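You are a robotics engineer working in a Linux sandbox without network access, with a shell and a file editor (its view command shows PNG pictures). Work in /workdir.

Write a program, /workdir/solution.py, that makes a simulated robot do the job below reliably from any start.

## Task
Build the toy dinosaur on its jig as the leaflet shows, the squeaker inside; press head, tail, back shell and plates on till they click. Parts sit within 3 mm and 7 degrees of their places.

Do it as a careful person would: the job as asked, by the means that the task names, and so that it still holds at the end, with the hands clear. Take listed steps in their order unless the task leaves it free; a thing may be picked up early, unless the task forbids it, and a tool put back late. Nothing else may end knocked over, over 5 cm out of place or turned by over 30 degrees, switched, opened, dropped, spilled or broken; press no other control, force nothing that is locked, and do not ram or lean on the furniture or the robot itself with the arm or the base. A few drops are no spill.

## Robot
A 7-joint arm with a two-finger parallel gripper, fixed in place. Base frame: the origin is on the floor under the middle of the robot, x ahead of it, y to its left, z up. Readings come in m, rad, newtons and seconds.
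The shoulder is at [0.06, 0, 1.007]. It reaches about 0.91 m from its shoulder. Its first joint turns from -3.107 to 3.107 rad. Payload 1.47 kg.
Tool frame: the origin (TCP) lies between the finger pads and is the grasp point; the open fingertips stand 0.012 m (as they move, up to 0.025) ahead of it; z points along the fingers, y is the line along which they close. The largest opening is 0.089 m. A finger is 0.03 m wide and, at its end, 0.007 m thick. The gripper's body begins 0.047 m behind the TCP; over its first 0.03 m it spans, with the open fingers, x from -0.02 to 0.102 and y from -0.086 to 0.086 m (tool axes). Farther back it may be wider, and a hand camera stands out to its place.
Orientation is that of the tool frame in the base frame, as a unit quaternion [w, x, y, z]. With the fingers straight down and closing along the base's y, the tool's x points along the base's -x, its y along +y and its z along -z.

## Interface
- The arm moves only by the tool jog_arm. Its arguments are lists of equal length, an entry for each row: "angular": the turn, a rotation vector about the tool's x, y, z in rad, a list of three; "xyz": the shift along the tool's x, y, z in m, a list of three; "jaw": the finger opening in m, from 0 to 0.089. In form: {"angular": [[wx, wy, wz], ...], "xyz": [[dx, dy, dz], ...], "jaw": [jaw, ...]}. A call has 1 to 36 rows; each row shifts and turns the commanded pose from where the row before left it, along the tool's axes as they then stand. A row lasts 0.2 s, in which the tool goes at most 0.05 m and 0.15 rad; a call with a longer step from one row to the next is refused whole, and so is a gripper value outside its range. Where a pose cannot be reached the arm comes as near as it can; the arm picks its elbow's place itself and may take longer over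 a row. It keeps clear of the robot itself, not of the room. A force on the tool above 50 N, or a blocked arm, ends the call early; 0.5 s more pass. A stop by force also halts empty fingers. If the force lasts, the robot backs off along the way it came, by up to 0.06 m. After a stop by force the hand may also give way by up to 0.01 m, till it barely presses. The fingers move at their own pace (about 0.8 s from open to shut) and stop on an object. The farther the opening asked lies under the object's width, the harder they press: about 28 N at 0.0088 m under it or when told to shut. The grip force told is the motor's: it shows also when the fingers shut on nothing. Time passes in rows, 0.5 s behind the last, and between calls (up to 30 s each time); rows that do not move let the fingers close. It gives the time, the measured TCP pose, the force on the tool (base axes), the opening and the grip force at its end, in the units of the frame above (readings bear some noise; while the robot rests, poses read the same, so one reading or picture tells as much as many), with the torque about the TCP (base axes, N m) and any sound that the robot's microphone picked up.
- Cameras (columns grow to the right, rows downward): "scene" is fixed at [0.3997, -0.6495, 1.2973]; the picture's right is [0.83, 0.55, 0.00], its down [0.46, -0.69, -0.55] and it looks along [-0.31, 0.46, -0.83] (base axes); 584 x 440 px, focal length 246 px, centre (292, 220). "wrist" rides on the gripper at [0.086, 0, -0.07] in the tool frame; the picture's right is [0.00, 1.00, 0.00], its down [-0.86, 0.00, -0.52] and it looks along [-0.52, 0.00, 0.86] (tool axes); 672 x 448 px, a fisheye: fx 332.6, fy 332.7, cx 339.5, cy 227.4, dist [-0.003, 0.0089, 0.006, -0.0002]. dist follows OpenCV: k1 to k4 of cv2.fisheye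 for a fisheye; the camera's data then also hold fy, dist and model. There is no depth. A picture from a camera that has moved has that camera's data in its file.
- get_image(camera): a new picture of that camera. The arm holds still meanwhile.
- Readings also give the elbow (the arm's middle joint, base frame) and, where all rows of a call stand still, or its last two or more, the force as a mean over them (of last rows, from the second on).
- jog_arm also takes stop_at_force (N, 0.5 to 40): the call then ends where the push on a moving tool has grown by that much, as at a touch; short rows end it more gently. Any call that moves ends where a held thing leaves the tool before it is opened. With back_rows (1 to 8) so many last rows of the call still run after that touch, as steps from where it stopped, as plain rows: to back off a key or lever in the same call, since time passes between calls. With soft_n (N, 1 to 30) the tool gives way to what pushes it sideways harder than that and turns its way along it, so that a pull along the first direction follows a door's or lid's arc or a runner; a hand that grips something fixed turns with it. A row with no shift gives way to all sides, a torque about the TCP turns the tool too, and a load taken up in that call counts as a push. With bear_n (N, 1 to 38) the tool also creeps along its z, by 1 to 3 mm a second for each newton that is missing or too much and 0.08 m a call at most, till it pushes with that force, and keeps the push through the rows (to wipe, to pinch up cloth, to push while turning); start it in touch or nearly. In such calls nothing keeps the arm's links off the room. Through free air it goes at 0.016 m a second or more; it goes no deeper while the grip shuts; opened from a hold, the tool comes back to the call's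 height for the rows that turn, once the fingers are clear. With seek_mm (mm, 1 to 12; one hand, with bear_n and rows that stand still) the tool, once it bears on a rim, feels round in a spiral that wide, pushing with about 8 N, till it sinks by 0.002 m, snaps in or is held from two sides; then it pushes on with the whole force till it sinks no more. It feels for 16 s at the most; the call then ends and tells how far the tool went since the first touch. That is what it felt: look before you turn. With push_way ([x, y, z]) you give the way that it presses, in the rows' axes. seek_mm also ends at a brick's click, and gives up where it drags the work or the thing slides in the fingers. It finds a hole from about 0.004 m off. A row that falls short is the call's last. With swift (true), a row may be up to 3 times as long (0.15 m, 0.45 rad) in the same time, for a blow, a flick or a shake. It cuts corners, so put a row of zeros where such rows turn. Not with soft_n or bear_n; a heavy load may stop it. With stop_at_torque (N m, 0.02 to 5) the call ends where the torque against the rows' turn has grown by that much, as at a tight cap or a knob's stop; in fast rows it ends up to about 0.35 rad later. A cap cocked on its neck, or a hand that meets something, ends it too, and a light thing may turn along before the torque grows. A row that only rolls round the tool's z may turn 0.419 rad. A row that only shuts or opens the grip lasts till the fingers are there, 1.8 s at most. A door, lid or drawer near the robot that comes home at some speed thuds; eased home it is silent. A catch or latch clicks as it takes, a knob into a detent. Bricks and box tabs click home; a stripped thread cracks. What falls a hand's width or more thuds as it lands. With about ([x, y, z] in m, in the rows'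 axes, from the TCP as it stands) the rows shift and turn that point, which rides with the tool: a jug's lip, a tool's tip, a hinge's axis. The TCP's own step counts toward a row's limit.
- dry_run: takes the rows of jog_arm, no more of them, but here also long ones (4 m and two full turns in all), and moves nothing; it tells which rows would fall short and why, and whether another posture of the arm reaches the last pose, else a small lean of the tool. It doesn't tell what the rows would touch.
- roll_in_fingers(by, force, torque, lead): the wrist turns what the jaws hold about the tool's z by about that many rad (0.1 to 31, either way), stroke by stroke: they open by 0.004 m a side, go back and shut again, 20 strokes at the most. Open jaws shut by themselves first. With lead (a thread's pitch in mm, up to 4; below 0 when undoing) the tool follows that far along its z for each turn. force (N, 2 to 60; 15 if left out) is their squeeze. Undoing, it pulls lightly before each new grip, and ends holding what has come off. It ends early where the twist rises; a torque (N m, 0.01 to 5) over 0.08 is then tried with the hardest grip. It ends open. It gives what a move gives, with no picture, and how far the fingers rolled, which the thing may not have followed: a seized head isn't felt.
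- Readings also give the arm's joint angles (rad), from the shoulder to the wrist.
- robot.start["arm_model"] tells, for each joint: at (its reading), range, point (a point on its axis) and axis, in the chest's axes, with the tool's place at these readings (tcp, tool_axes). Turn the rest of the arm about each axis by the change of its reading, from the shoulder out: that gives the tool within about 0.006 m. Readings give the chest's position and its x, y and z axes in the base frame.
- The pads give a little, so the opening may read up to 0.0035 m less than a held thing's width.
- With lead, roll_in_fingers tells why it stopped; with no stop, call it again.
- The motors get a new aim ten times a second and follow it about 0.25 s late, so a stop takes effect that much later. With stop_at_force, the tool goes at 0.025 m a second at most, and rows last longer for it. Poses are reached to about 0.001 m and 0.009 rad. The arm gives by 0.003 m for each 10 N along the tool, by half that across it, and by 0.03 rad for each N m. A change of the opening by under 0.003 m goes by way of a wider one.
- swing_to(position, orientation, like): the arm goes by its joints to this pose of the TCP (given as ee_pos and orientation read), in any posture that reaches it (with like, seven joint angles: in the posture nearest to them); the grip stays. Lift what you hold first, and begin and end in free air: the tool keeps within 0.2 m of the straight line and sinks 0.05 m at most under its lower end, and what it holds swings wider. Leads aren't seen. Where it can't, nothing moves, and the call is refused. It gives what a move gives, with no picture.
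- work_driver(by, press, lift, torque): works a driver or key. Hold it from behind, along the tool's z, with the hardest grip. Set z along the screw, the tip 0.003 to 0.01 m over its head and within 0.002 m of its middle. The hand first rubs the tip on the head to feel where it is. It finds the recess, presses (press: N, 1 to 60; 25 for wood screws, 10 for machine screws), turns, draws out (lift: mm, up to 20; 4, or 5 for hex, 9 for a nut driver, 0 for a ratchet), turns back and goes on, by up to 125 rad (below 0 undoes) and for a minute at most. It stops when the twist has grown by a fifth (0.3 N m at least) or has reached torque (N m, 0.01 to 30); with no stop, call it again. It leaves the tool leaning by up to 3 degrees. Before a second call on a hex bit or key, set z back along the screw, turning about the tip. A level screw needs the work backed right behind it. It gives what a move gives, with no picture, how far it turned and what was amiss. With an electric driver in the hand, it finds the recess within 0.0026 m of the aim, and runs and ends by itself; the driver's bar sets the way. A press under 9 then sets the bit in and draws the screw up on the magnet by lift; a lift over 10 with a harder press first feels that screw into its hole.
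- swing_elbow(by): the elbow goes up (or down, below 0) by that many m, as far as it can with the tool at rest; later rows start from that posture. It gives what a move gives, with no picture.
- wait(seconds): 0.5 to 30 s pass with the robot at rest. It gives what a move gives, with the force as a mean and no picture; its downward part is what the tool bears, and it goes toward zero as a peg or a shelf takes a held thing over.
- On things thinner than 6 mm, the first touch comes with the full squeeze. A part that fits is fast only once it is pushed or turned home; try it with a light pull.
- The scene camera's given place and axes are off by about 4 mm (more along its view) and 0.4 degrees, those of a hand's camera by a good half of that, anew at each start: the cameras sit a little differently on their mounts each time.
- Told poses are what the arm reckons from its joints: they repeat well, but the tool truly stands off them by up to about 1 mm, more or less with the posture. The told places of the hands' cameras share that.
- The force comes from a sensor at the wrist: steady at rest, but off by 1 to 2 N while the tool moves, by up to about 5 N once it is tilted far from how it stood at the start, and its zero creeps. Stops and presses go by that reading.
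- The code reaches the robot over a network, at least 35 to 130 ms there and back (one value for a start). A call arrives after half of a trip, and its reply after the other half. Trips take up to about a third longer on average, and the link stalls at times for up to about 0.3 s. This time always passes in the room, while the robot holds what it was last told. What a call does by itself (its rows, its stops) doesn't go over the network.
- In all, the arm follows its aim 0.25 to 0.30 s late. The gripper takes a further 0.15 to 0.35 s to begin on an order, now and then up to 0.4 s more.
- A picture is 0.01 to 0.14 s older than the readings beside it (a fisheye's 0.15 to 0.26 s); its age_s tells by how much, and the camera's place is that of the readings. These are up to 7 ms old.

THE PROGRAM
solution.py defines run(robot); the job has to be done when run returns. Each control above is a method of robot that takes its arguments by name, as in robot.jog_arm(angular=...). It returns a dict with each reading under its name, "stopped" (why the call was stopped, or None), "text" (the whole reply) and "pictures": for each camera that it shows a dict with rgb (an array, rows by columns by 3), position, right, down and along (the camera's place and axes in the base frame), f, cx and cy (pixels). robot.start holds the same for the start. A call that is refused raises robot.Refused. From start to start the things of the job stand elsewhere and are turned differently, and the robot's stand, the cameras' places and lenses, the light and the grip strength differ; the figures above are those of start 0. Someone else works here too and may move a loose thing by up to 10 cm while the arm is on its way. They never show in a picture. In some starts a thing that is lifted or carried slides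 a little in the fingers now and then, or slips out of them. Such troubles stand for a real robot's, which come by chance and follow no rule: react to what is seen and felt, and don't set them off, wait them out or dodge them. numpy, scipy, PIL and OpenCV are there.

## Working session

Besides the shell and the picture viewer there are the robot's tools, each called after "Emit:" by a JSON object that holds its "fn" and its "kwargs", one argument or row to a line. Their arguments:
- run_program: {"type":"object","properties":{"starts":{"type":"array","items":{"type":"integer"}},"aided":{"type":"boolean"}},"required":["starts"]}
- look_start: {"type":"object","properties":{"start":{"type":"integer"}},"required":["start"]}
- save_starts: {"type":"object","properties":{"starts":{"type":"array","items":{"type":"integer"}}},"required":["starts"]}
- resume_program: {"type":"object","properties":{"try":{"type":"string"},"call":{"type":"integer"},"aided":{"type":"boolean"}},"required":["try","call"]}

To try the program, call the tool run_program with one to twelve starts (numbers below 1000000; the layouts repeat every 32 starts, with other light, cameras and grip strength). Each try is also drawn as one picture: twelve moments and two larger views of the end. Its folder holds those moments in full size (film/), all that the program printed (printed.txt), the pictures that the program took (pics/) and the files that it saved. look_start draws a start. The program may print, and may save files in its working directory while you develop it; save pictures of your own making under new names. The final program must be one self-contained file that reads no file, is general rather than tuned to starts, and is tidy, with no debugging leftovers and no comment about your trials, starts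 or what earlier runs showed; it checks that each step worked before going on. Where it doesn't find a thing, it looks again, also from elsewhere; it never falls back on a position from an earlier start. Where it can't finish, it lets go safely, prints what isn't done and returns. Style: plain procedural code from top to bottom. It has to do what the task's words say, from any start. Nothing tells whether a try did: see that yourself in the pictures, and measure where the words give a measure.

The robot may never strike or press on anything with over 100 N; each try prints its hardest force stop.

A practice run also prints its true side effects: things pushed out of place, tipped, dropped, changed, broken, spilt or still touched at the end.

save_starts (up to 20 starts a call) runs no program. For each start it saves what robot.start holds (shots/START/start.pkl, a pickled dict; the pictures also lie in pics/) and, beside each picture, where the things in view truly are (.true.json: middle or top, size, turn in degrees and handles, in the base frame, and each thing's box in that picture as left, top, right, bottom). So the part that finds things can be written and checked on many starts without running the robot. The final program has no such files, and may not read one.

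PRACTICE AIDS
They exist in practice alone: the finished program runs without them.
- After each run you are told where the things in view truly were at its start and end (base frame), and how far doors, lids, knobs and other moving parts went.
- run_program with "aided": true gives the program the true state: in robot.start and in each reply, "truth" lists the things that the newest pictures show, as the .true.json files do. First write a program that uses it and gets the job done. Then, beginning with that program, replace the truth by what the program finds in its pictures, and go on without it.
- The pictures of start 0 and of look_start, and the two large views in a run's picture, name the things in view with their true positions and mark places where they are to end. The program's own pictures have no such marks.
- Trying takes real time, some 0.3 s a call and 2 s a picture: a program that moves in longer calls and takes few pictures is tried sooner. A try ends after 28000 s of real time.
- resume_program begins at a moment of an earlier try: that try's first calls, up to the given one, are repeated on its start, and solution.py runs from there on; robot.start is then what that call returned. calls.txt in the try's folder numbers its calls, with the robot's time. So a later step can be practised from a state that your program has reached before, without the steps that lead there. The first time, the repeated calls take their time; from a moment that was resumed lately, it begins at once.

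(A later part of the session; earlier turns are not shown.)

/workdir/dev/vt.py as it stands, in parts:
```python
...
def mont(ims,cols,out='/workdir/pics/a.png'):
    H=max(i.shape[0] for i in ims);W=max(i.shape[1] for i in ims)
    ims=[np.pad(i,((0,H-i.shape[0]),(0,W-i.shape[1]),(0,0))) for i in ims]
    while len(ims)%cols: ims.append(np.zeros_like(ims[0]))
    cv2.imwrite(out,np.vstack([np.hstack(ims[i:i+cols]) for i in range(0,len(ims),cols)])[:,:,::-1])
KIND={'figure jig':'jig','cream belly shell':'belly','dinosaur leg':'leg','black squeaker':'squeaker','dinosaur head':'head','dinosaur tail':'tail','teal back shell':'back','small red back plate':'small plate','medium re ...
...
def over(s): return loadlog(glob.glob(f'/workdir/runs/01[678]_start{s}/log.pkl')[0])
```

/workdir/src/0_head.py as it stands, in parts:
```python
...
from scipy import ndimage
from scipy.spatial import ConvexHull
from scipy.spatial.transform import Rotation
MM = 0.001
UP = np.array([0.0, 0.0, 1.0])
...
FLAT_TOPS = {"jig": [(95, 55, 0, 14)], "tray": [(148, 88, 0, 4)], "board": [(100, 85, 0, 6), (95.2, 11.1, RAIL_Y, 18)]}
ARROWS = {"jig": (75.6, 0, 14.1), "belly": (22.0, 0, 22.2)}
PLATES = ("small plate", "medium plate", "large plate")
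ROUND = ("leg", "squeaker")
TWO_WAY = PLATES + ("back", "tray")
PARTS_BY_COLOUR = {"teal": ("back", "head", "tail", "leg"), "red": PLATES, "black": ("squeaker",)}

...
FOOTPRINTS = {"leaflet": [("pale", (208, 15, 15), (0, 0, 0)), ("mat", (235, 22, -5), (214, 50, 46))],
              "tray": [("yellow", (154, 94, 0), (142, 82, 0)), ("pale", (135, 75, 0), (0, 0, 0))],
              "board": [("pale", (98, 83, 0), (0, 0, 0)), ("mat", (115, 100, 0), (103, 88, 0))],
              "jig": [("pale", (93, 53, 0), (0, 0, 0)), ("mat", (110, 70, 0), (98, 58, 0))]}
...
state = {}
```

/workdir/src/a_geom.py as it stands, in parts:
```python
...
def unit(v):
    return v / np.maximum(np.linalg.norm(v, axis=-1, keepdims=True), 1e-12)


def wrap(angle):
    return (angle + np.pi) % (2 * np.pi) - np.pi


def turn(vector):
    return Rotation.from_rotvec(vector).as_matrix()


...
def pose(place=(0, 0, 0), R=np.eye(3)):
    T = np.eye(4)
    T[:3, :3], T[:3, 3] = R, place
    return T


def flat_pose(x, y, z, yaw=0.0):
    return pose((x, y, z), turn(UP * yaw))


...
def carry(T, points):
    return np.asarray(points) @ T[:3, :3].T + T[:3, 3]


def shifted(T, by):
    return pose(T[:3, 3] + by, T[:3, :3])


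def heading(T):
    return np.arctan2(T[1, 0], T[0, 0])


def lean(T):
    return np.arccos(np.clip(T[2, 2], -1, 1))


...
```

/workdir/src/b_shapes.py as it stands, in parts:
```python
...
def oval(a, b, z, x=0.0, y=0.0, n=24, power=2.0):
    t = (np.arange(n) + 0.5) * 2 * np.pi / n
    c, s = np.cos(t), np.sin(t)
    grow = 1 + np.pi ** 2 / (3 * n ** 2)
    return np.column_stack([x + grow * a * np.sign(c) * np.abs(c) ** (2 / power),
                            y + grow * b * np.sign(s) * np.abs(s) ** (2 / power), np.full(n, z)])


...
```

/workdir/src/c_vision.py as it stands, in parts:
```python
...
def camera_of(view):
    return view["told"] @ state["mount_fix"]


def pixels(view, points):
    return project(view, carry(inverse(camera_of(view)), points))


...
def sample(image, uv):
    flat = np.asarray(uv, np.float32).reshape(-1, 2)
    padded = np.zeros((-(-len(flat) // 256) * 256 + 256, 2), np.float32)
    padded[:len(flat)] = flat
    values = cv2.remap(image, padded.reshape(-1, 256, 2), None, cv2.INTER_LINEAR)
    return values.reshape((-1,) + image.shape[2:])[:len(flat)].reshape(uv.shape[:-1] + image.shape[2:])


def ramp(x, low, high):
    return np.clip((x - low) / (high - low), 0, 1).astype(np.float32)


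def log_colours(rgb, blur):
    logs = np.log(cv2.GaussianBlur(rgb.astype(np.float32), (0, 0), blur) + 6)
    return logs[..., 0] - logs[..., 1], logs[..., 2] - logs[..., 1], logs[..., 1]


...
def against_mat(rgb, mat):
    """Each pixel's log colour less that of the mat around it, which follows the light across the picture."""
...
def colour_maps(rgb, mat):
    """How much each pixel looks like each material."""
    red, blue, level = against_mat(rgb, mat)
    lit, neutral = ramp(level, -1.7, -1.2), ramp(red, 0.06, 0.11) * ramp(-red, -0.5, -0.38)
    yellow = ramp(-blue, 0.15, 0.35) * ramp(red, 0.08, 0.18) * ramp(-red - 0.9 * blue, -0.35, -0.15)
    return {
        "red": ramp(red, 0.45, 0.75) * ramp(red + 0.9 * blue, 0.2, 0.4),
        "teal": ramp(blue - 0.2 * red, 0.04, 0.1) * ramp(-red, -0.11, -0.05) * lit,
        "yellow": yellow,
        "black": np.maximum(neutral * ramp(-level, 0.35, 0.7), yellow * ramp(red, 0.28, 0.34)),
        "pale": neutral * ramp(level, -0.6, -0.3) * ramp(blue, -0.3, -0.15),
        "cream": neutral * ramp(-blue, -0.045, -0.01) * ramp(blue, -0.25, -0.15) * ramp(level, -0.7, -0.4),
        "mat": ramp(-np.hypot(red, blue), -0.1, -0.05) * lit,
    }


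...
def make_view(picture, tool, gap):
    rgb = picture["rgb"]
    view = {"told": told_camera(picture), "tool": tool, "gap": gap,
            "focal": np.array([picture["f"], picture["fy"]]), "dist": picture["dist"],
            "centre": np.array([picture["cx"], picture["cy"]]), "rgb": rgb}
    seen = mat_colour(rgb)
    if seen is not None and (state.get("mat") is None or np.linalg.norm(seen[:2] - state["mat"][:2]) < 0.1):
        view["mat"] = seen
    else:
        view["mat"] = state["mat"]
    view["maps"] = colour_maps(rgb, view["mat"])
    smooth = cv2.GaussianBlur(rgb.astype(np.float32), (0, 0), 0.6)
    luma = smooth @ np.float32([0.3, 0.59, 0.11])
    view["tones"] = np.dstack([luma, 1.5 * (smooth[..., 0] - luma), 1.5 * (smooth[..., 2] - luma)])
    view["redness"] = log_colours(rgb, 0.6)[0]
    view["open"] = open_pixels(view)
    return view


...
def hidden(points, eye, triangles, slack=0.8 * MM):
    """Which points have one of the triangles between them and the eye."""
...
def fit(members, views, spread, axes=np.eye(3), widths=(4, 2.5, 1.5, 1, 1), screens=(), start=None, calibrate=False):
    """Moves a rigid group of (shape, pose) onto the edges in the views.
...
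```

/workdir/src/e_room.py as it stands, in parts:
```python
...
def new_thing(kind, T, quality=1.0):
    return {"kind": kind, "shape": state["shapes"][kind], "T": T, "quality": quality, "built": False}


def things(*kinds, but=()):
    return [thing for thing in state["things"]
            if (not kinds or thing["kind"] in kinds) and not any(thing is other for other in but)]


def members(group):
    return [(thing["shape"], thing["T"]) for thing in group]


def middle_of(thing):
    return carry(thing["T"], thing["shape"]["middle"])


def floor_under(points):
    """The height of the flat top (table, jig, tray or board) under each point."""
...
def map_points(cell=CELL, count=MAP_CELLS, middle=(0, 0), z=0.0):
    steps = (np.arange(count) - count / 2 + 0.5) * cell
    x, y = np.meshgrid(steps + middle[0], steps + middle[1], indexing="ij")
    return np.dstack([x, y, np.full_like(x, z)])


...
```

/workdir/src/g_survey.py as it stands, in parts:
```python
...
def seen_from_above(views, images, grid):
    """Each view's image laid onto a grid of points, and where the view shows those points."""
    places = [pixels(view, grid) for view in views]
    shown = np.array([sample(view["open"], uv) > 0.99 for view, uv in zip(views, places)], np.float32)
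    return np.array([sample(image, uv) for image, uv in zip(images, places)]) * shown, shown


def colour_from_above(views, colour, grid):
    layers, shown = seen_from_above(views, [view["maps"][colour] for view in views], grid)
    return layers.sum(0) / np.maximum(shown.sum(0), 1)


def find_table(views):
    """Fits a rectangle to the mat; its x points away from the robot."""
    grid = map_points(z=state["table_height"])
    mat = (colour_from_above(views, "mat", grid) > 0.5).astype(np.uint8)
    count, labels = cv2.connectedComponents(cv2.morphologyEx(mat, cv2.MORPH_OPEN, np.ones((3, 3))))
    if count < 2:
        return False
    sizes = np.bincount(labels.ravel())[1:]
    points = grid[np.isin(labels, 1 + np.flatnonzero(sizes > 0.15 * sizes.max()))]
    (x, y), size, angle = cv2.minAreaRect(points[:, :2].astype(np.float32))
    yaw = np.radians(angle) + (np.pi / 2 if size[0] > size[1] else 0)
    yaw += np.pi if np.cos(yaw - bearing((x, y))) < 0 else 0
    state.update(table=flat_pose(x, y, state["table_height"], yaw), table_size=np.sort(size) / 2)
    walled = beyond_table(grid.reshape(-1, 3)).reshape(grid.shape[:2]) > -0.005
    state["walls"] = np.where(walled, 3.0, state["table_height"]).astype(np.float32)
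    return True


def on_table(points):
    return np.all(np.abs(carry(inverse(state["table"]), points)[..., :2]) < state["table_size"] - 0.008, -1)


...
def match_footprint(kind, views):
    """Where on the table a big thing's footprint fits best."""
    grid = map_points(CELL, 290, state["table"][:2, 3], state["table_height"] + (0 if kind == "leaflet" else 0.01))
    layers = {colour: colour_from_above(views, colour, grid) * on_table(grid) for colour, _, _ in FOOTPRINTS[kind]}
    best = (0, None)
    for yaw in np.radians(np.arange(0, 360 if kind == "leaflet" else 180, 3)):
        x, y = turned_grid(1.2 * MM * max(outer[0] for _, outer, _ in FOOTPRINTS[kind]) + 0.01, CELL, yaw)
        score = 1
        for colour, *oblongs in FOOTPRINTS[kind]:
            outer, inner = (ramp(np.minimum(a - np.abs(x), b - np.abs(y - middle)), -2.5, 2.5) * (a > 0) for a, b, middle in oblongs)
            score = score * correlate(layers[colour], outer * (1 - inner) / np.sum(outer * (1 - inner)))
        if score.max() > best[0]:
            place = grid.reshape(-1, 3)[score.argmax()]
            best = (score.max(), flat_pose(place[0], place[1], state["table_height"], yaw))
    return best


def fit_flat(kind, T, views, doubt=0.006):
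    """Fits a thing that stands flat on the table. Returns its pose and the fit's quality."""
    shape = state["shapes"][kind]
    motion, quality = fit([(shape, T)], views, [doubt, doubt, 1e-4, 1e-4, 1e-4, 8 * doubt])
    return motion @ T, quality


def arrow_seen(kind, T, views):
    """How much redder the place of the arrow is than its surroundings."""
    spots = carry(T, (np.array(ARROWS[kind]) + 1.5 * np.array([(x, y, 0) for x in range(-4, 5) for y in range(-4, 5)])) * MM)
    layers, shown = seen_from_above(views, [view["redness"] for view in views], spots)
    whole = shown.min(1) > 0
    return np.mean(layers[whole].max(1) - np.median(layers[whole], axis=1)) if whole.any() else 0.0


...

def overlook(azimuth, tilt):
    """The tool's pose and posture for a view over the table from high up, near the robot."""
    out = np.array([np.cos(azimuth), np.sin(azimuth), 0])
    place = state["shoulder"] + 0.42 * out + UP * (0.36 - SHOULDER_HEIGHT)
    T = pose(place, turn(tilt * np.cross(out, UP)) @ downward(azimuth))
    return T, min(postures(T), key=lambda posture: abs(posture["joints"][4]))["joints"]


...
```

View /workdir/pics/a.png

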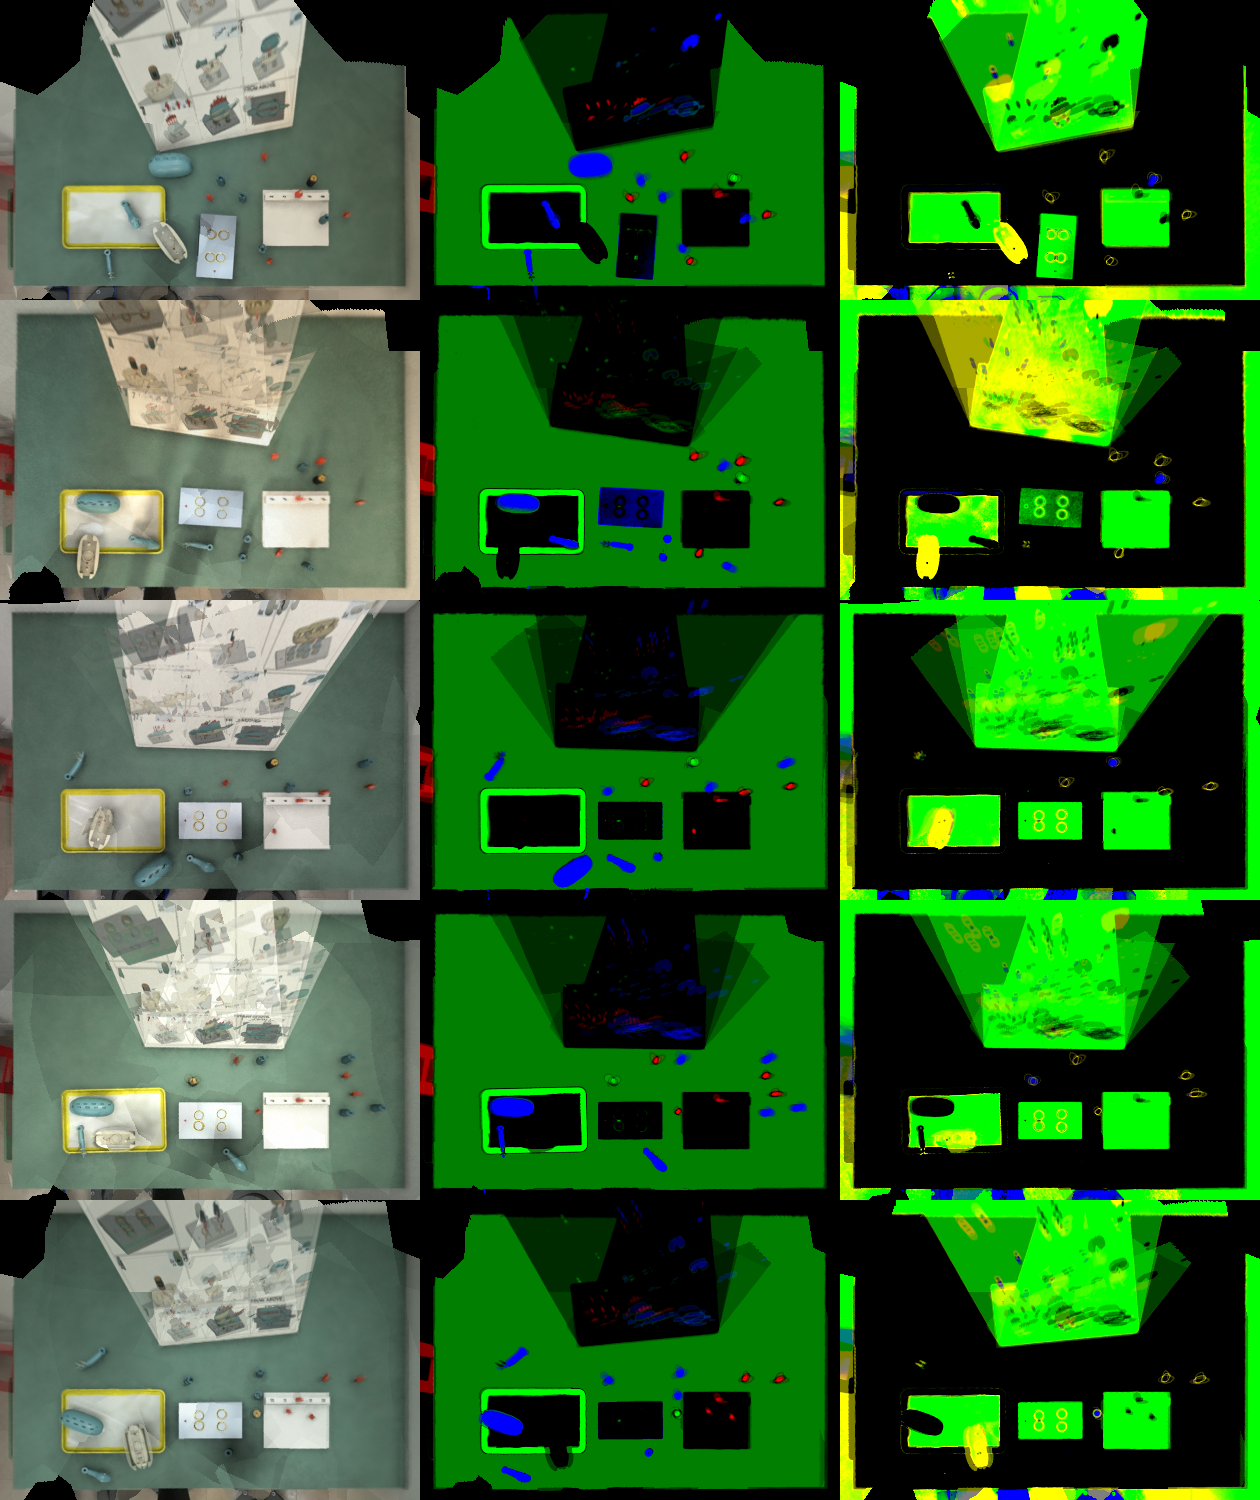

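```bash
cd /workdir; python3 - <<'EOF'
p='/workdir/src/c_vision.py'; s=open(p).read()
s=s.replace('''ramp(level, -1.7, -1.2), ramp(red, 0.06, 0.11) * ramp(-red, -0.5, -0.38)''','''ramp(level, -1.7, -1.2), ramp(red + 0.5 * blue, 0.11, 0.16) * ramp(-red, -0.5, -0.38)''')
s=s.replace('''ramp(-red, -0.11, -0.05) * lit''','''ramp(-red - blue, -0.26, -0.19) * lit''')
s=s.replace('''    view["redness"] = log_colours(rgb, 0.6)[0]
''','''    view["redness"], _, view["level"] = log_colours(rgb, 0.6)
''')
open(p,'w').write(s)
p='/workdir/src/0_head.py'; s=open(p).read()
s=s.replace('''ARROWS = {"jig": (75.6, 0, 14.1), "belly": (22.0, 0, 22.2)}
''','''# What tells one end from the other (red arrow, hole, orange top): its place and radius, and how it shows.
MARKS = {"jig": ((75.6, 0, 14.1), 6, "redness"), "belly": ((22.0, 0, 22.2), 5.5, "redness"),
         "leg": ((0, 0, 28), 7.5, "level"), "squeaker": ((0, 0, 25), 11, "level")}
''')
s=s.replace('''"black": ("squeaker",)}''','''"black": ("squeaker",), "cream": ("belly",)}''')
s=s.replace('''TWO_WAY = PLATES + ("back", "tray")''','''TWO_WAY = PLATES + ("back",)''')
open(p,'w').write(s)
p='/workdir/src/g_survey.py'; s=open(p).read()
old=s[s.index('def arrow_seen'):s.index('def overlook')]
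new='''def reversed_ends(kind, T):
    """The pose in which a part looks nearly the same but has its mark at the other end."""
    if kind in ROUND:
        return T @ pose(2 * state["shapes"][kind]["middle"], turn([np.pi, 0, 0]))
    return T @ flat_pose(0, 0, 0, np.pi)


def mark_seen(kind, T, views):
    """Above 0 where the views show the mark at its place, below 0 where they show that place plain."""
    place, radius, image = MARKS[kind]
    disc = np.array([(x, y, 0) for x in range(-4, 5) for y in range(-4, 5) if x * x + y * y <= 17])
    spots, votes = carry(T, (place + disc * radius / 4) * MM), [0.0]
    for view in views:
        eye, uv = camera_of(view)[:3, 3], pixels(view, spots)
        facing = unit(eye - spots.mean(0)) @ T[:3, 2]
        free = (sample(view["open"], uv) > 0.99) & ~hidden(spots + 2 * MM * T[:3, 2], eye, carry(T, state["shapes"][kind]["triangles"]))
        if facing > 0.25 and free.mean() > 0.7:
            low, high = np.percentile(sample(view[image], uv)[free], (8, 92))
            votes.append(min(2 * facing, 1) * np.clip((high - low) / MARK_CONTRAST - 1, -1, 1))
    return sum(votes)


def right_way_round(kind, T, views):
    """The pose with the mark at the end where it shows, and how sure that is."""
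    vote = mark_seen(kind, T, views) - mark_seen(kind, reversed_ends(kind, T), views)
    return (T if vote >= 0 else reversed_ends(kind, T)), abs(vote)


def find_big_things(views):
    """Finds the leaflet, the tray, the parts board and the jig."""
    state["things"] = things(but=things(*FOOTPRINTS))
    for kind in FOOTPRINTS:
        score, T = match_footprint(kind, views)
        if score > 0.45:
            fits = [fit_flat(kind, T @ flat_pose(0, 0, 0, yaw), views) for yaw in ((0, np.pi) if kind == "board" else (0,))]
            T, quality = max(fits, key=lambda found: found[1])
            state["things"].append(new_thing(kind, right_way_round(kind, T, views)[0] if kind == "jig" else T, quality))


'''
s=s.replace(old,new)
s=s.replace('''    layers = {colour: colour_from_above(views, colour, grid) * on_table(grid) for colour, _, _ in FOOTPRINTS[kind]}
''','''    bare = floor_under(grid.reshape(-1, 3)).reshape(grid.shape[:2]) == state["table_height"]
    layers = {colour: colour_from_above(views, colour, grid) * (on_table(grid) & bare) for colour, _, _ in FOOTPRINTS[kind]}
''')
open(p,'w').write(s)
p='/workdir/src/0_head.py'; s=open(p).read()
s=s.replace('PLATES = (','MARK_CONTRAST = 0.2\nPLATES = (',1); open(p,'w').write(s)
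EOF
cat > src/h_parts.py <<'EOF'


# ---------------------------------------------------------------- finding the loose parts

def draw(mask, outlines, value):
    for outline in outlines:
        cv2.fillConvexPoly(mask, cv2.convexHull(np.round(16 * outline).astype(np.int32)), value, cv2.LINE_8, 4)
    return mask


def without(view, group, colour):
    """The view with those pixels left out in which these things hide the table or show this colour."""
    outlines = []
    for thing in group:
        if thing["kind"] == "leaflet":
            outlines.append(carry(thing["T"], thing["shape"]["skin"]))
        elif thing["shape"]["colour"] == colour or thing["kind"] == "belly" and thing["built"]:
            outlines += [carry(thing["T"], slab) for slab in thing["shape"]["slabs"]]
        elif colour == "red" and thing["kind"] in ("jig", "belly"):
            outlines.append(carry(thing["T"], oval(7, 7, MARKS[thing["kind"]][0][2], MARKS[thing["kind"]][0][0]) * MM))
    covered = draw(np.zeros(view["open"].shape, np.uint8), [pixels(view, outline) for outline in outlines], 1)
    return dict(view, open=view["open"] * (1 - cv2.dilate(covered, np.ones((5, 5)))))


def patch_round(views, colour, spot, reach, cell):
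    """One colour of each view, laid onto a level square round a spot."""
    grid = map_points(cell, 2 * int(reach / cell), spot[:2], spot[2])
    layers, shown = seen_from_above(views, [view["maps"][colour] for view in views], grid)
    return {"corner": grid[0, 0], "cell": cell, "layers": layers, "counted": 0.2 + 0.8 * shown,
            "eyes": [camera_of(view)[:3, 3] for view in views]}


def overlap(shape, T, patch, search):
    """How well a shape's silhouettes match a patch (0 to 1) after the best level shift, and the shifted pose."""
    corner, cell = patch["corner"], patch["cell"]
    steps, rim, both, either = int(search / cell), int(0.005 / cell), 0, 1e-6
    slabs = [carry(T, slab) for slab in shape["slabs"]]
    for eye, layer, counted in zip(patch["eyes"], patch["layers"], patch["counted"]):
        outlines = [((eye + (slab - eye) * (corner[2] - eye[2]) / (slab[:, 2:] - eye[2]) - corner) / cell)[:, 1::-1] for slab in slabs]
        low, high = np.vstack(outlines).min(0).astype(int) - rim, np.vstack(outlines).max(0).astype(int) + rim + 2
        if low.min() < steps or high.max() + steps > len(layer):
            continue
        inside = draw(np.zeros((high - low)[::-1], np.float32), [outline - low for outline in outlines], 1)
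        around = cv2.dilate(inside, np.ones((2 * rim + 1,) * 2)) - inside
        window = np.s_[low[1] - steps:high[1] + steps, low[0] - steps:high[0] + steps]
        both = both + cv2.matchTemplate(layer[window], inside, cv2.TM_CCORR)
        either = either + cv2.matchTemplate(counted[window], inside, cv2.TM_CCORR) + cv2.matchTemplate(layer[window], around, cv2.TM_CCORR)
    scores = np.zeros((2 * steps + 1,) * 2) + both / either
    best = np.unravel_index(scores.argmax(), scores.shape)
    return scores[best], shifted(T, np.append(np.subtract(best, steps) * cell, 0))


def resting(shape, R, spot, floor):
    """The pose of a part that is turned by R, has its middle over a spot and touches a floor."""
    return pose(np.append((spot - R @ shape["middle"])[:2], floor - np.min(shape["points"] @ R[2])), R)


def ways_to_lie(kind, odd):
    """The rotations in which a part commonly rests or, with odd, those in which it rests after a fall."""
    if kind in ROUND:
        ways = [(0.8, 360, 30)] if odd else [(0, 1, 1), (0.3, 360, 45), (np.pi / 2, 180, 15)]
    elif kind in PLATES:
        ways = [(0.8, 360, 20), (2.2, 360, 20)] if odd else [(0, 180, 15), (np.pi / 2, 360, 15)]
    else:
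        yaws = 360 if kind in ("head", "tail") else 180
        ways = [(np.pi, yaws, 10), (np.pi / 2, 360, 10), (-np.pi / 2, yaws, 10)] if odd else [(0, yaws, 10)]
    return [[turn(UP * np.radians(yaw)) @ turn([roll, 0, 0]) for yaw in range(0, yaws, step)] for roll, yaws, step in ways]


def floors_near(spot):
    """The heights on which a part near this spot may stand; a plate also stands in the slots of the board's rail."""
    around = floor_under(spot + np.array([(x, y, 0) for x in (-0.015, 0, 0.015) for y in (-0.015, 0, 0.015)]))
    slots = [thing["T"][2, 3] + 8 * MM for thing in things("board") if around.max() > thing["T"][2, 3] + 17 * MM]
    return np.unique(np.round(np.append(around, slots), 3))


def guesses(kinds, views, spot, cell):
    """The part that best explains the colour at a spot, for each kind and way of lying, the likeliest first."""
    found = []
    for odd in (False, True):
        for kind in kinds:
            shape = state["shapes"][kind]
            search = 0.7 * shape["radius"]
            patch = patch_round(views, shape["colour"], spot, 2 * shape["radius"] + search + 0.02, max(cell, shape["radius"] / 40))
            for rotations in ways_to_lie(kind, odd):
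                for floor in floors_near(spot):
                    score, T = max((overlap(shape, resting(shape, R, spot, floor), patch, search) for R in rotations), key=lambda match: match[0])
                    found.append(new_thing(kind, T, score - 0.05 * odd))
        found.sort(key=lambda thing: -thing["quality"])
        if found[0]["quality"] > 0.68:
            break
    return found


def fit_part(guess, views, screens):
    """Fits a guessed part to the edges, as resting flat unless a leaning pose fits clearly better."""
    kind, shape, T = guess["kind"], guess["shape"], guess["T"]
    widths, swing = (5, 3, 2, 1.5, 1, 1), 0.005 / shape["radius"]
    motion, flat = fit([(shape, T)], views, [0.003, 0.003, 0.0006, 1e-4, 1e-4, swing], widths=widths, screens=screens)
    free_motion, free = fit([(shape, T)], views, [0.003, 0.003, 0.004, swing, swing, swing], widths=widths, screens=screens)
    if free > flat + 0.05 or 0.1 < lean(T) < 1.5:
        motion, flat = free_motion, free
    patch = patch_round(views, shape["colour"], carry(motion @ T, shape["middle"]), 2 * shape["radius"] + 0.02, max(0.0006, shape["radius"] / 60))
    return new_thing(kind, motion @ T, (flat + overlap(shape, motion @ T, patch, 0)[0]) / 2)


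def recognise(kinds, views, spot, closely):
    """The part at a spot. Seen closely, it is fitted to its edges and told from its look-alikes."""
    found = guesses(kinds, views, spot, 0.0008 if closely else 0.0012)
    if not closely or found[0]["quality"] < 0.35:
        return dict(found[0], sure=False)
    screens = members(things("board", "tray", "jig"))
    fitted = sorted((fit_part(guess, views, screens) for guess in found[:6] if guess["quality"] > found[0]["quality"] - 0.15),
                    key=lambda thing: -thing["quality"])
    best = fitted[0]
    best["sure"] = best["quality"] > 0.6 and all(other["quality"] < best["quality"] - 0.04 for other in fitted if other["kind"] != best["kind"])
    if best["kind"] in MARKS:
        T, vote = right_way_round(best["kind"], best["T"], views)
        best = dict(best if T is best["T"] else fit_part(dict(best, T=T), views, screens), sure=best["sure"] and vote > 0.4, vote=vote)
    return best


def find_parts(views, middle, reach, closely, colours=PARTS_BY_COLOUR):
    """Replaces what is known of the loose parts round a point by what these views show there."""
    grid = map_points(0.003, 2 * int(reach / 0.003), middle[:2])
    spots = grid.reshape(-1, 3)
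    spots[:, 2] = floor_under(spots) + 0.012
    region = on_table(grid) & (np.linalg.norm(grid[..., :2] - middle[:2], axis=2) < reach)
    for colour in sorted(colours):
        old = [thing for thing in things(*PARTS_BY_COLOUR[colour]) if not thing["built"]]
        left, new = [without(view, things(but=old), colour) for view in views], []
        layers, shown = seen_from_above(left, [view["maps"][colour] for view in left], grid)
        heat = cv2.GaussianBlur(layers.sum(0) / np.maximum(shown.sum(0), min(len(views), 2)), (0, 0), 4 if colour == "cream" else 1) * region
        for _ in range(14):
            spot = spots[heat.argmax()]
            if heat.max() < (0.2 if colour in ("red", "black") else 0.4):
                break
            showing = [view for view in left if sample(view["open"], pixels(view, spot[None]))[0] > 0.99] or left
            part = recognise(PARTS_BY_COLOUR[colour], sorted(showing, key=lambda view: np.linalg.norm(camera_of(view)[:3, 3] - spot))[:4], spot, closely)
            heat[np.linalg.norm(grid - spot, axis=2) < (0.05 if colour == "cream" else 0.014)] = 0
            if state.get("debug"): print(colour, spot, part["kind"], round(part["quality"], 2))
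            if part["quality"] > 0.4:
                new.append(part)
                left = [without(view, [part], colour) for view in left]
                heat[cKDTree(carry(part["T"], part["shape"]["skin"])[:, :2]).query(grid[..., :2], distance_upper_bound=0.012)[0] < 1] = 0
        gone = [thing for thing in old if np.linalg.norm((middle_of(thing) - middle)[:2]) < reach - 0.01
                or any(np.linalg.norm(middle_of(thing) - middle_of(part)) < 0.6 * thing["shape"]["radius"] + 0.005 for part in new)]
        state["things"] = things(but=gone) + new
EOF
sed -i 's/from scipy.spatial import ConvexHull/from scipy.spatial import ConvexHull, cKDTree/' src/0_head.py
cat >> dev/vt.py <<'EOF'
def compare(L,verbose=False,found=None):
    out=[]; P=[t for t in (found or things()) if t['kind'] not in FOOTPRINTS]; used=set()
    for t in L['truth']:
        k=KIND[t['name']]
        if k in FOOTPRINTS: continue
        d=[np.linalg.norm(middle_of(p)-t['centre']) for p in P]; i=int(np.argmin(d)) if d else -1
        if i<0 or d[i]>0.02: out.append(f"MISS {k} {t['centre']} tilt{t['tilt']}"); continue
        used.add(i); p=P[i]; tl=np.degrees(lean(p['T']))
        dy=np.degrees(wrap(heading(p['T'])-np.radians(t['yaw']+(180 if k in('belly','head') else 0))))
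        if k in TWO_WAY or k=='belly': dy=(dy+90)%180-90
        if k in ROUND or t['tilt']>30: dy=0
        if verbose or p['kind']!=k or d[i]>0.008 or abs(tl-t['tilt'])>25 or p['quality']<0.55 or (abs(dy)>15 and k not in PLATES):
            out.append(f"{k}->{p['kind'] if p['kind']!=k else ''} q{p['quality']:.2f} {d[i]*1000:.0f}mm tilt{t['tilt']}/{tl:.0f} dy{dy:.0f}")
    out+=[f"EXTRA {p['kind']} {middle_of(p).round(3)} q{p['quality']:.2f}" for i,p in enumerate(P) if i not in used]
    return out
EOF
cat > dev/o5.py <<'EOF'
exec(open('/workdir/dev/vt.py').read())
for s in map(int,sys.argv[1:]):
    L,V=over(s); find_table(V); t0=time.time(); state['debug']=len(sys.argv)==2
    find_big_things(V); t1=time.time()
    tr=[t for t in L['truth'] if 'jig' in t['name']][0]; J=things('jig')[0]['T']
    jg='' if np.linalg.norm(J[:2,3]-tr['centre'][:2])<0.008 and abs(wrap(heading(J)-np.radians(tr['yaw']+180)))<0.05 else 'BADJIG'
    find_parts(V,state['table'][:3,3],0.72,False)
    print(s,f'{t1-t0:.1f}s {time.time()-t1:.1f}s',jg,len(things(*FOOTPRINTS)),' | '.join(compare(L)),flush=True)
EOF
python3 dev/o5.py 33
```

```text
black [0.483  0.0235 0.752 ] squeaker 0.25
black [0.246  0.7375 0.752 ] squeaker 0.38
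black [0.261  0.7525 0.752 ] squeaker 0.4
cream [0.249  0.5335 0.752 ] belly 0.85
cream [0.3    0.5665 0.752 ] belly 0.03
cream [0.111  0.6025 0.752 ] belly 0.71
cream [0.204  0.5575 0.752 ] belly 0.04
cream [0.075  0.5665 0.752 ] belly 0.75
red [ 0.759  -0.1295  0.752 ] small plate 0.76
red [ 0.891  -0.0575  0.752 ] small plate 0.6
red [0.633  0.3835 0.752 ] small plate 0.72
red [0.663  0.1285 0.752 ] small plate 0.54
red [0.762  0.0385 0.7698] small plate 0.67
red [0.219  0.7105 0.752 ] large plate 0.53
red [0.159  0.6505 0.752 ] large plate 0.47
red [0.144  0.6355 0.752 ] large plate 0.56
red [0.171  0.6625 0.752 ] small plate 0.37
red [0.183  0.6745 0.752 ] large plate 0.37
red [0.237  0.7285 0.752 ] medium plate 0.48
red [0.195  0.6835 0.752 ] large plate 0.38
red [ 0.741  -0.1115  0.7578] large plate 0.02
red [0.204  0.6955 0.752 ] large plate 0.42
teal [0.267  0.2545 0.752 ] back 0.82
teal [0.348  0.4495 0.7557] head 0.77
teal [0.636  0.3235 0.752 ] leg 0.74
teal [0.795  0.0655 0.752 ] leg 0.72
teal [0.765  0.2185 0.752 ] leg 0.75
teal [0.453  0.3655 0.7557] tail 0.55
teal [0.477  0.1165 0.752 ] leg 0.75
teal [0.813  0.0625 0.752 ] leg 0.0
33 2.9s 24.2s  4 belly-> q0.85 9mm tilt6/0 dy-3 | MISS squeaker [0.48, 0.023, 0.752] tilt0 | medium plate->small plate q0.72 7mm tilt0/0 dy-4 | large plate->small plate q0.67 11mm tilt0/0 dy14 | medium plate->small plate q0.76 3mm tilt90/90 dy0 | small plate-> q0.54 4mm tilt0/0 dy8 | EXTRA squeaker [0.245 0.76  0.756] q0.40 | EXTRA belly [0.062 0.652 0.759] q0.71 | EXTRA belly [0.026 0.616 0.759] q0.75 | EXTRA large plate [0.214 0.718 0.762] q0.53 | EXTRA large plate [0.142 0.667 0.762] q0.47 | EXTRA large plate [0.128 0.647 0.762] q0.56 | EXTRA medium plate [0.231 0.733 0.758] q0.48 | EXTRA large plate [0.187 0.712 0.762] q0.42
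```

```bash
cd /workdir; cat > dev/o6.py <<'EOF'
exec(open('/workdir/dev/vt.py').read())
ims=[]
for s in range(32,64,2):
    L,V=over(s); find_table(V)
    t=[t for t in L['truth'] if 'squeak' in t['name']][0]; p=np.array(t['centre'])
    V=[v for v in V if sample(v['open'],pixels(v,p[None]))[0]>.99]
    v=min(V,key=lambda v:np.linalg.norm(camera_of(v)[:3,3]-p)); u=pixels(v,p).round().astype(int)
    c=against_mat(v['rgb'],v['mat']).transpose(1,2,0); w=np.s_[max(u[1]-16,0):u[1]+16,max(u[0]-16,0):u[0]+16]
    cw=c[w].reshape(-1,3); y=v['maps']['yellow'][w].ravel()>.5; d=cw[:,2]<-0.6
    print(s,np.median(cw[y],0).round(2),np.median(cw[d],0).round(2) if d.any() else None, cw[:,2].min().round(2))
    z=lambda a:cv2.resize(a,None,fx=6,fy=6,interpolation=cv2.INTER_NEAREST)
    ims+=[z(v['rgb'][w]),z((np.dstack([v['maps'][k][w] for k in('yellow','black','teal')])*255).astype(np.uint8))]
mont(ims,8)
EOF
python3 dev/o6.py
```

```text
32 [ 0.39 -0.44  0.13] [ 0.04  0.02 -1.01] -1.29
34 [ 0.38 -0.41  0.24] [ 0.03  0.   -0.77] -1.01
36 [ 0.38 -0.43  0.21] [ 0.23  0.02 -0.65] -0.76
38 [ 0.37 -0.38  0.33] None -0.19
40 [ 0.38 -0.41  0.21] [ 0.01  0.01 -0.92] -1.15
42 [ 0.37 -0.4   0.1 ] [ 0.08 -0.01 -0.92] -1.11
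44 [ 0.39 -0.43  0.16] [-0.01  0.   -1.08] -1.39
46 [ 0.36 -0.34  0.42] None -0.26
48 [ 0.38 -0.41  0.22] [ 0.07  0.02 -0.81] -1.04
50 [ 0.37 -0.39  0.32] [-0.01  0.   -1.02] -1.32
52 [ 0.37 -0.36  0.27] [-0.01 -0.01 -1.01] -1.42
54 [ 0.36 -0.36  0.31] [ 0.06  0.02 -0.67] -0.81
56 [ 0.36 -0.33  0.33] None -0.5
58 [ 0.35 -0.3   0.31] [ 0.01 -0.   -0.73] -0.85
60 [ 0.37 -0.41  0.18] [ 0.01 -0.01 -0.95] -1.24
62 [ 0.37 -0.32  0.35] None -0.42
```

View /workdir/pics/a.png

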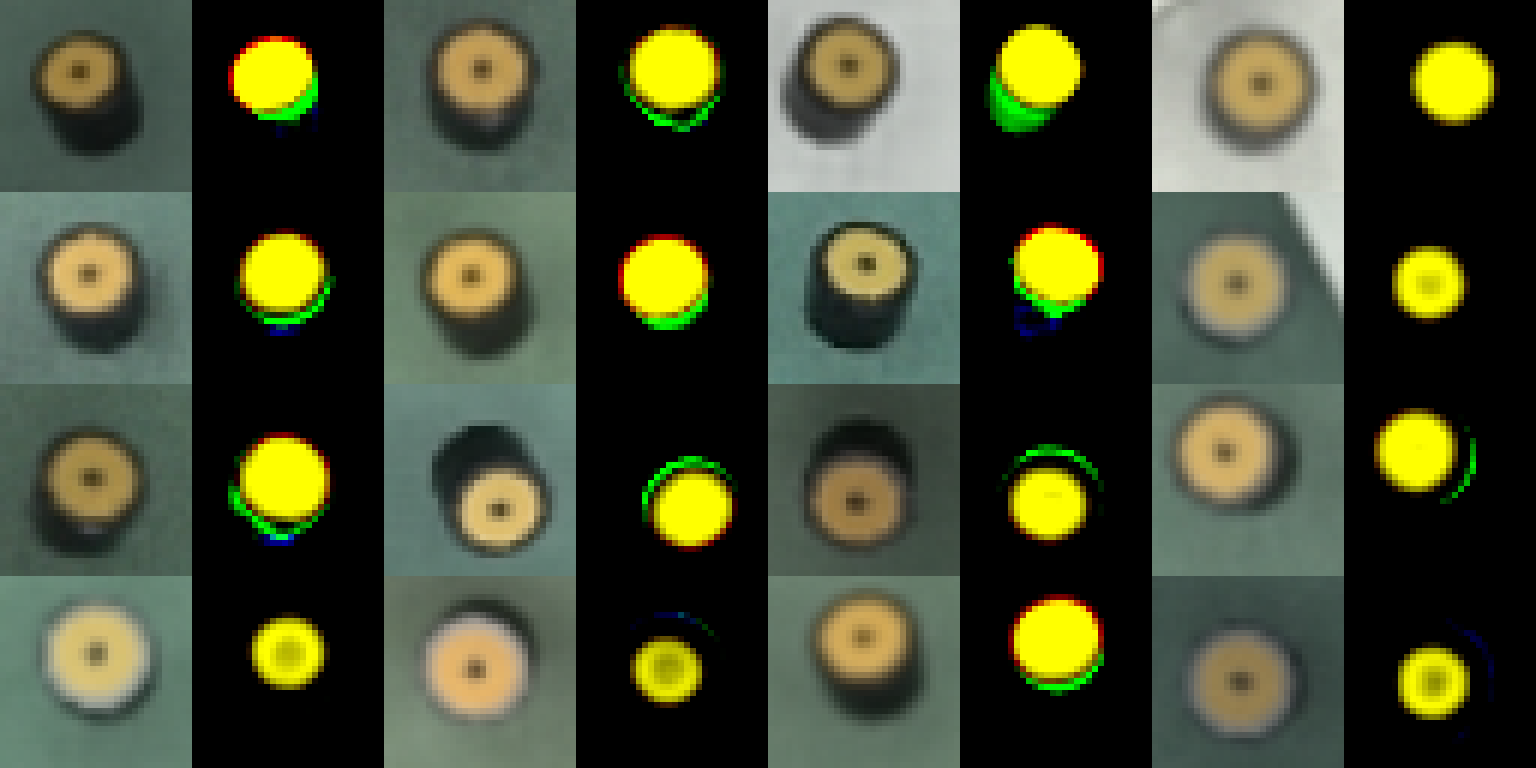

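```bash
cd /workdir; python3 - <<'EOF'
p='/workdir/src/c_vision.py'; s=open(p).read()
old=s[s.index('    yellow = ramp(-blue'):s.index('        "pale": neutral')]
new='''    yellow = ramp(-blue, 0.12, 0.28) * ramp(red, 0.08, 0.18) * ramp(-red - 0.9 * blue, -0.35, -0.15)
    orange = ramp(cv2.GaussianBlur(yellow * ramp(red + 0.05 * blue, 0.24, 0.29), (0, 0), 1.5), 0.15, 0.4)
    teal = ramp(blue - 0.2 * red, 0.04, 0.1) * ramp(-red - blue, -0.26, -0.19) * lit
    return {
        "red": ramp(red, 0.45, 0.75) * ramp(red + 0.9 * blue, 0.2, 0.4),
        "teal": teal,
        "yellow": yellow,
        "black": np.maximum(ramp(-level, 0.35, 0.7) * ramp(-red, -0.45, -0.3) * (1 - teal), orange),
'''
s=s.replace(old,new); open(p,'w').write(s)
p='/workdir/src/g_survey.py'; s=open(p).read()
s=s.replace("cv2.MORPH_OPEN, np.ones((3, 3))))","cv2.MORPH_OPEN, np.ones((7, 7))))")
s=s.replace('''state["table_size"] - 0.008, -1)''','''state["table_size"] - 0.02, -1)''')
open(p,'w').write(s)
p='/workdir/src/h_parts.py'; s=open(p).read()
s+='''    for kinds, count in STOCK.items():
        surplus = sorted(things(*kinds), key=lambda thing: -thing["built"] - thing["quality"] - 0.3 * thing.get("sure", 0))[count:]
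        state["things"] = things(but=surplus)
'''
open(p,'w').write(s)
p='/workdir/src/0_head.py'; s=open(p).read()
s=s.replace('''PARTS_BY_COLOUR =''','''STOCK = {("leg",): 4, ("belly",): 1, ("squeaker",): 1, ("head",): 1, ("tail",): 1, ("back",): 1, PLATES: 5}
PARTS_BY_COLOUR =''')
open(p,'w').write(s)
EOF
cat > dev/o5.py <<'EOF'
exec(open('/workdir/dev/vt.py').read())
for s in map(int,sys.argv[1:]):
    L,V=over(s); find_table(V); t0=time.time(); state['debug']=len(sys.argv)==2
    find_big_things(V); t1=time.time()
    j=things('jig')[0]; m,q=fit(members([j]),V,[.005,.005,1e-4,1e-4,1e-4,.02],calibrate=True); j['T']=m@j['T']
    for t in things('tray','board','leaflet'): t['T'],t['quality']=fit_flat(t['kind'],t['T'],V)
    tr=[t for t in L['truth'] if 'jig' in t['name']][0]; J=things('jig')[0]['T']
    jg='' if np.linalg.norm(J[:2,3]-tr['centre'][:2])<0.008 and abs(wrap(heading(J)-np.radians(tr['yaw']+180)))<0.05 else 'BADJIG'
    find_parts(V,state['table'][:3,3],0.72,False)
    print(s,f'{t1-t0:.1f}s {time.time()-t1:.1f}s',state['table_size'].round(3),jg,len(things(*FOOTPRINTS)),' | '.join(x.replace(' plate','') for x in compare(L)),flush=True)
EOF
(python3 dev/o5.py $(seq 32 47) > /tmp/a.txt 2>&1 & python3 dev/o5.py $(seq 48 63) > /tmp/b.txt 2>&1; wait); cat /tmp/a.txt /tmp/b.txt | sed 's/ tilt0\/0//g; s/ dy-\?[0-9]*//g' | cut -c1-330
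```

```text
32 3.7s 9.9s [0.415 0.595]  4 MISS tail [0.254, 0.135, 0.755] tilt0 | large->small q0.70 6mm
33 3.2s 16.7s [0.419 0.599]  4 belly-> q0.86 8mm tilt6/0 | squeaker-> q0.46 6mm tilt0/17 | medium->small q0.68 7mm | large->small q0.70 5mm | medium->small q0.79 5mm tilt90/90
34 2.7s 14.0s [0.42  0.597]  4 leg-> q0.81 9mm | large->small q0.71 6mm | medium->small q0.72 9mm | small-> q0.65 8mm
35 3.0s 13.0s [0.42  0.602]  4 MISS tail [0.365, 0.565, 0.755] tilt0 | back-> q0.89 10mm | medium->small q0.69 10mm | large->small q0.75 6mm
36 2.8s 13.0s [0.415 0.592]  4 leg-> q0.80 8mm tilt20/17 | head->tail q0.75 8mm | MISS tail [0.583, -0.034, 0.755] tilt0 | medium->small q0.73 9mm | large->small q0.71 7mm | medium->small q0.73 9mm | small-> q0.61 10mm
37 2.7s 10.2s [0.414 0.596]  4 leg-> q0.79 8mm tilt0/17 | leg-> q0.80 8mm | squeaker-> q0.77 9mm tilt14/0 | large->medium q0.76 8mm | medium->small q0.72 8mm | small-> q0.74 9mm
38 2.9s 8.1s [0.417 0.597]  4 medium->small q0.73 4mm | large->small q0.69 6mm | medium->small q0.72 8mm
39 2.7s 9.7s [0.417 0.595]  4 leg-> q0.81 10mm | MISS head [0.311, 0.075, 0.755] tilt0 | back->head q0.85 13mm tilt2/0 | large->medium q0.74 8mm | medium-> q0.73 9mm
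40 2.9s 16.6s [0.421 0.598]  4 leg-> q0.84 11mm | tail-> q0.73 9mm | small-> q0.60 9mm | medium->small q0.69 12mm | large->small q0.76 9mm | medium->small q0.71 12mm | small-> q0.69 10mm
41 3.9s 24.8s [0.422 0.596]  4 MISS tail [0.456, 0.546, 0.755] tilt0 | medium->small q0.73 6mm | large->small q0.75 6mm | medium->small q0.75 7mm
42 2.8s 19.1s [0.421 0.598]  4 leg-> q0.75 9mm tilt0/17 | back-> q0.86 11mm tilt2/0 | medium->small q0.78 4mm | large->small q0.75 5mm
43 3.3s 24.5s [0.422 0.599]  4 back-> q0.90 11mm | large->medium q0.77 7mm | medium->small q0.74 5mm
44 7.8s 23.6s [0.42  0.597]  4 large->small q0.71 5mm | medium->small q0.71 9mm
45 3.2s 17.6s [0.398 0.59 ]  4 MISS tail [0.215, 0.371, 0.755] tilt0 | large->medium q0.76 7mm
46 4.6s 14.4s [0.42  0.592]  4 large->small q0.70 5mm
47 3.9s 28.5s [0.415 0.594]  4 belly-> q0.89 9mm tilt4/0 | squeaker-> q0.77 9mm tilt0/17 | back-> q0.89 10mm | medium->small q0.63 9mm | large->medium q0.77 10mm | medium->small q0.70 5mm | small-> q0.53 5mm | small-> q0.59 9mm tilt76/90
48 3.3s 13.3s [0.415 0.592]  4 MISS tail [0.331, 0.311, 0.755] tilt0 | medium->small q0.74 2mm | large->small q0.72 4mm | medium->small q0.73 6mm
49 3.6s 30.0s [0.415 0.592]  4 MISS head [0.392, 0.053, 0.759] tilt0 | MISS tail [0.381, -0.107, 0.755] tilt0 | back->tail q0.70 17mm | large->small q0.69 4mm | EXTRA head [0.521 0.192 0.759] q0.76
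50 2.7s 10.3s [0.42  0.592]  4 leg-> q0.83 9mm | head->tail q0.60 3mm | MISS tail [0.252, 0.246, 0.755] tilt0 | back-> q0.90 17mm | medium->small q0.72 11mm | large->small q0.63 6mm | small-> q0.64 9mm
51 2.6s 13.1s [0.42  0.595]  4 belly-> q0.63 11mm tilt0/90 | medium->small q0.68 7mm | large->small q0.69 6mm | medium->small q0.63 9mm
52 2.7s 13.8s [0.417 0.595]  4 leg-> q0.84 9mm tilt0/17 | leg-> q0.83 8mm | MISS tail [0.303, 0.178, 0.755] tilt0 | back-> q0.92 10mm | medium->small q0.77 5mm | large->small q0.72 7mm | medium->small q0.70 9mm | small-> q0.73 11mm
53 2.8s 21.0s [0.428 0.603]  4 leg-> q0.84 11mm | leg-> q0.83 11mm | squeaker-> q0.75 10mm | back-> q0.91 8mm | small-> q0.59 9mm | large->medium q0.76 11mm | medium-> q0.77 13mm | small-> q0.67 12mm
54 3.5s 14.0s [0.425 0.602]  4 belly-> q0.89 10mm | leg-> q0.80 13mm | leg-> q0.80 10mm | head-> q0.83 8mm | back-> q0.89 13mm | small-> q0.67 9mm | medium->small q0.70 12mm | large->small q0.67 9mm | medium->small q0.73 9mm
55 3.4s 16.6s [0.427 0.605]  4 leg-> q0.79 13mm tilt0/17 | leg-> q0.78 16mm tilt0/17 | squeaker-> q0.69 12mm tilt0/17 | head-> q0.80 9mm | MISS tail [0.409, 0.248, 0.759] tilt0 | small-> q0.59 9mm | large->small q0.61 8mm | medium->small q0.65 17mm | small-> q0.60 18mm
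56 3.1s 16.6s [0.419 0.598]  4 back-> q0.92 10mm | medium->small q0.62 12mm | large->small q0.74 7mm | medium->small q0.71 6mm
57 3.4s 19.5s [0.417 0.601]  4 leg-> q0.82 8mm | MISS tail [0.445, 0.715, 0.755] tilt0 | back-> q0.88 9mm | medium->small q0.70 8mm | large->small q0.76 8mm | medium->small q0.73 13mm
58 3.3s 25.1s [0.42  0.597]  4 leg-> q0.82 10mm | MISS leg [0.584, -0.093, 0.754] tilt0 | leg-> q0.82 12mm | squeaker-> q0.61 8mm tilt0/17 | MISS tail [0.31, 0.22, 0.755] tilt0 | back-> q0.84 14mm | medium->small q0.70 6mm | large->small q0.71 7mm | medium->small q0.72 10mm | small-> q0.76 9mm tilt90/90 | EXTRA leg [0.328 0.189 
59 6.3s 19.2s [0.42  0.595]  4 MISS tail [0.652, 0.299, 0.755] tilt0 | medium->small q0.66 6mm | large->small q0.65 5mm
60 2.8s 21.0s [0.421 0.598]  4 small-> q0.54 4mm | medium->small q0.77 5mm tilt90/90 | large->small q0.73 5mm | medium->small q0.64 7mm
61 3.9s 32.2s [0.422 0.597]  4 leg-> q0.77 8mm tilt0/17 | leg-> q0.66 8mm tilt0/17 | leg-> q0.77 11mm | back-> q0.80 9mm tilt2/0 | large->small q0.70 8mm | medium->small q0.76 10mm | small-> q0.55 10mm
62 5.7s 15.7s [0.417 0.597]  4 leg-> q0.84 9mm | leg-> q0.80 8mm | squeaker-> q0.45 4mm | tail-> q0.58 11mm | back-> q0.93 13mm | medium->small q0.74 8mm | large->small q0.71 6mm | medium->small q0.77 11mm | small-> q0.55 5mm
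63 3.6s 17.5s [0.419 0.598]  4 head-> q0.83 9mm | MISS tail [0.279, 0.283, 0.755] tilt0 | back-> q0.92 10mm | medium->small q0.60 7mm | large->small q0.76 6mm | medium->small q0.72 13mm | small-> q0.52 5mm
```

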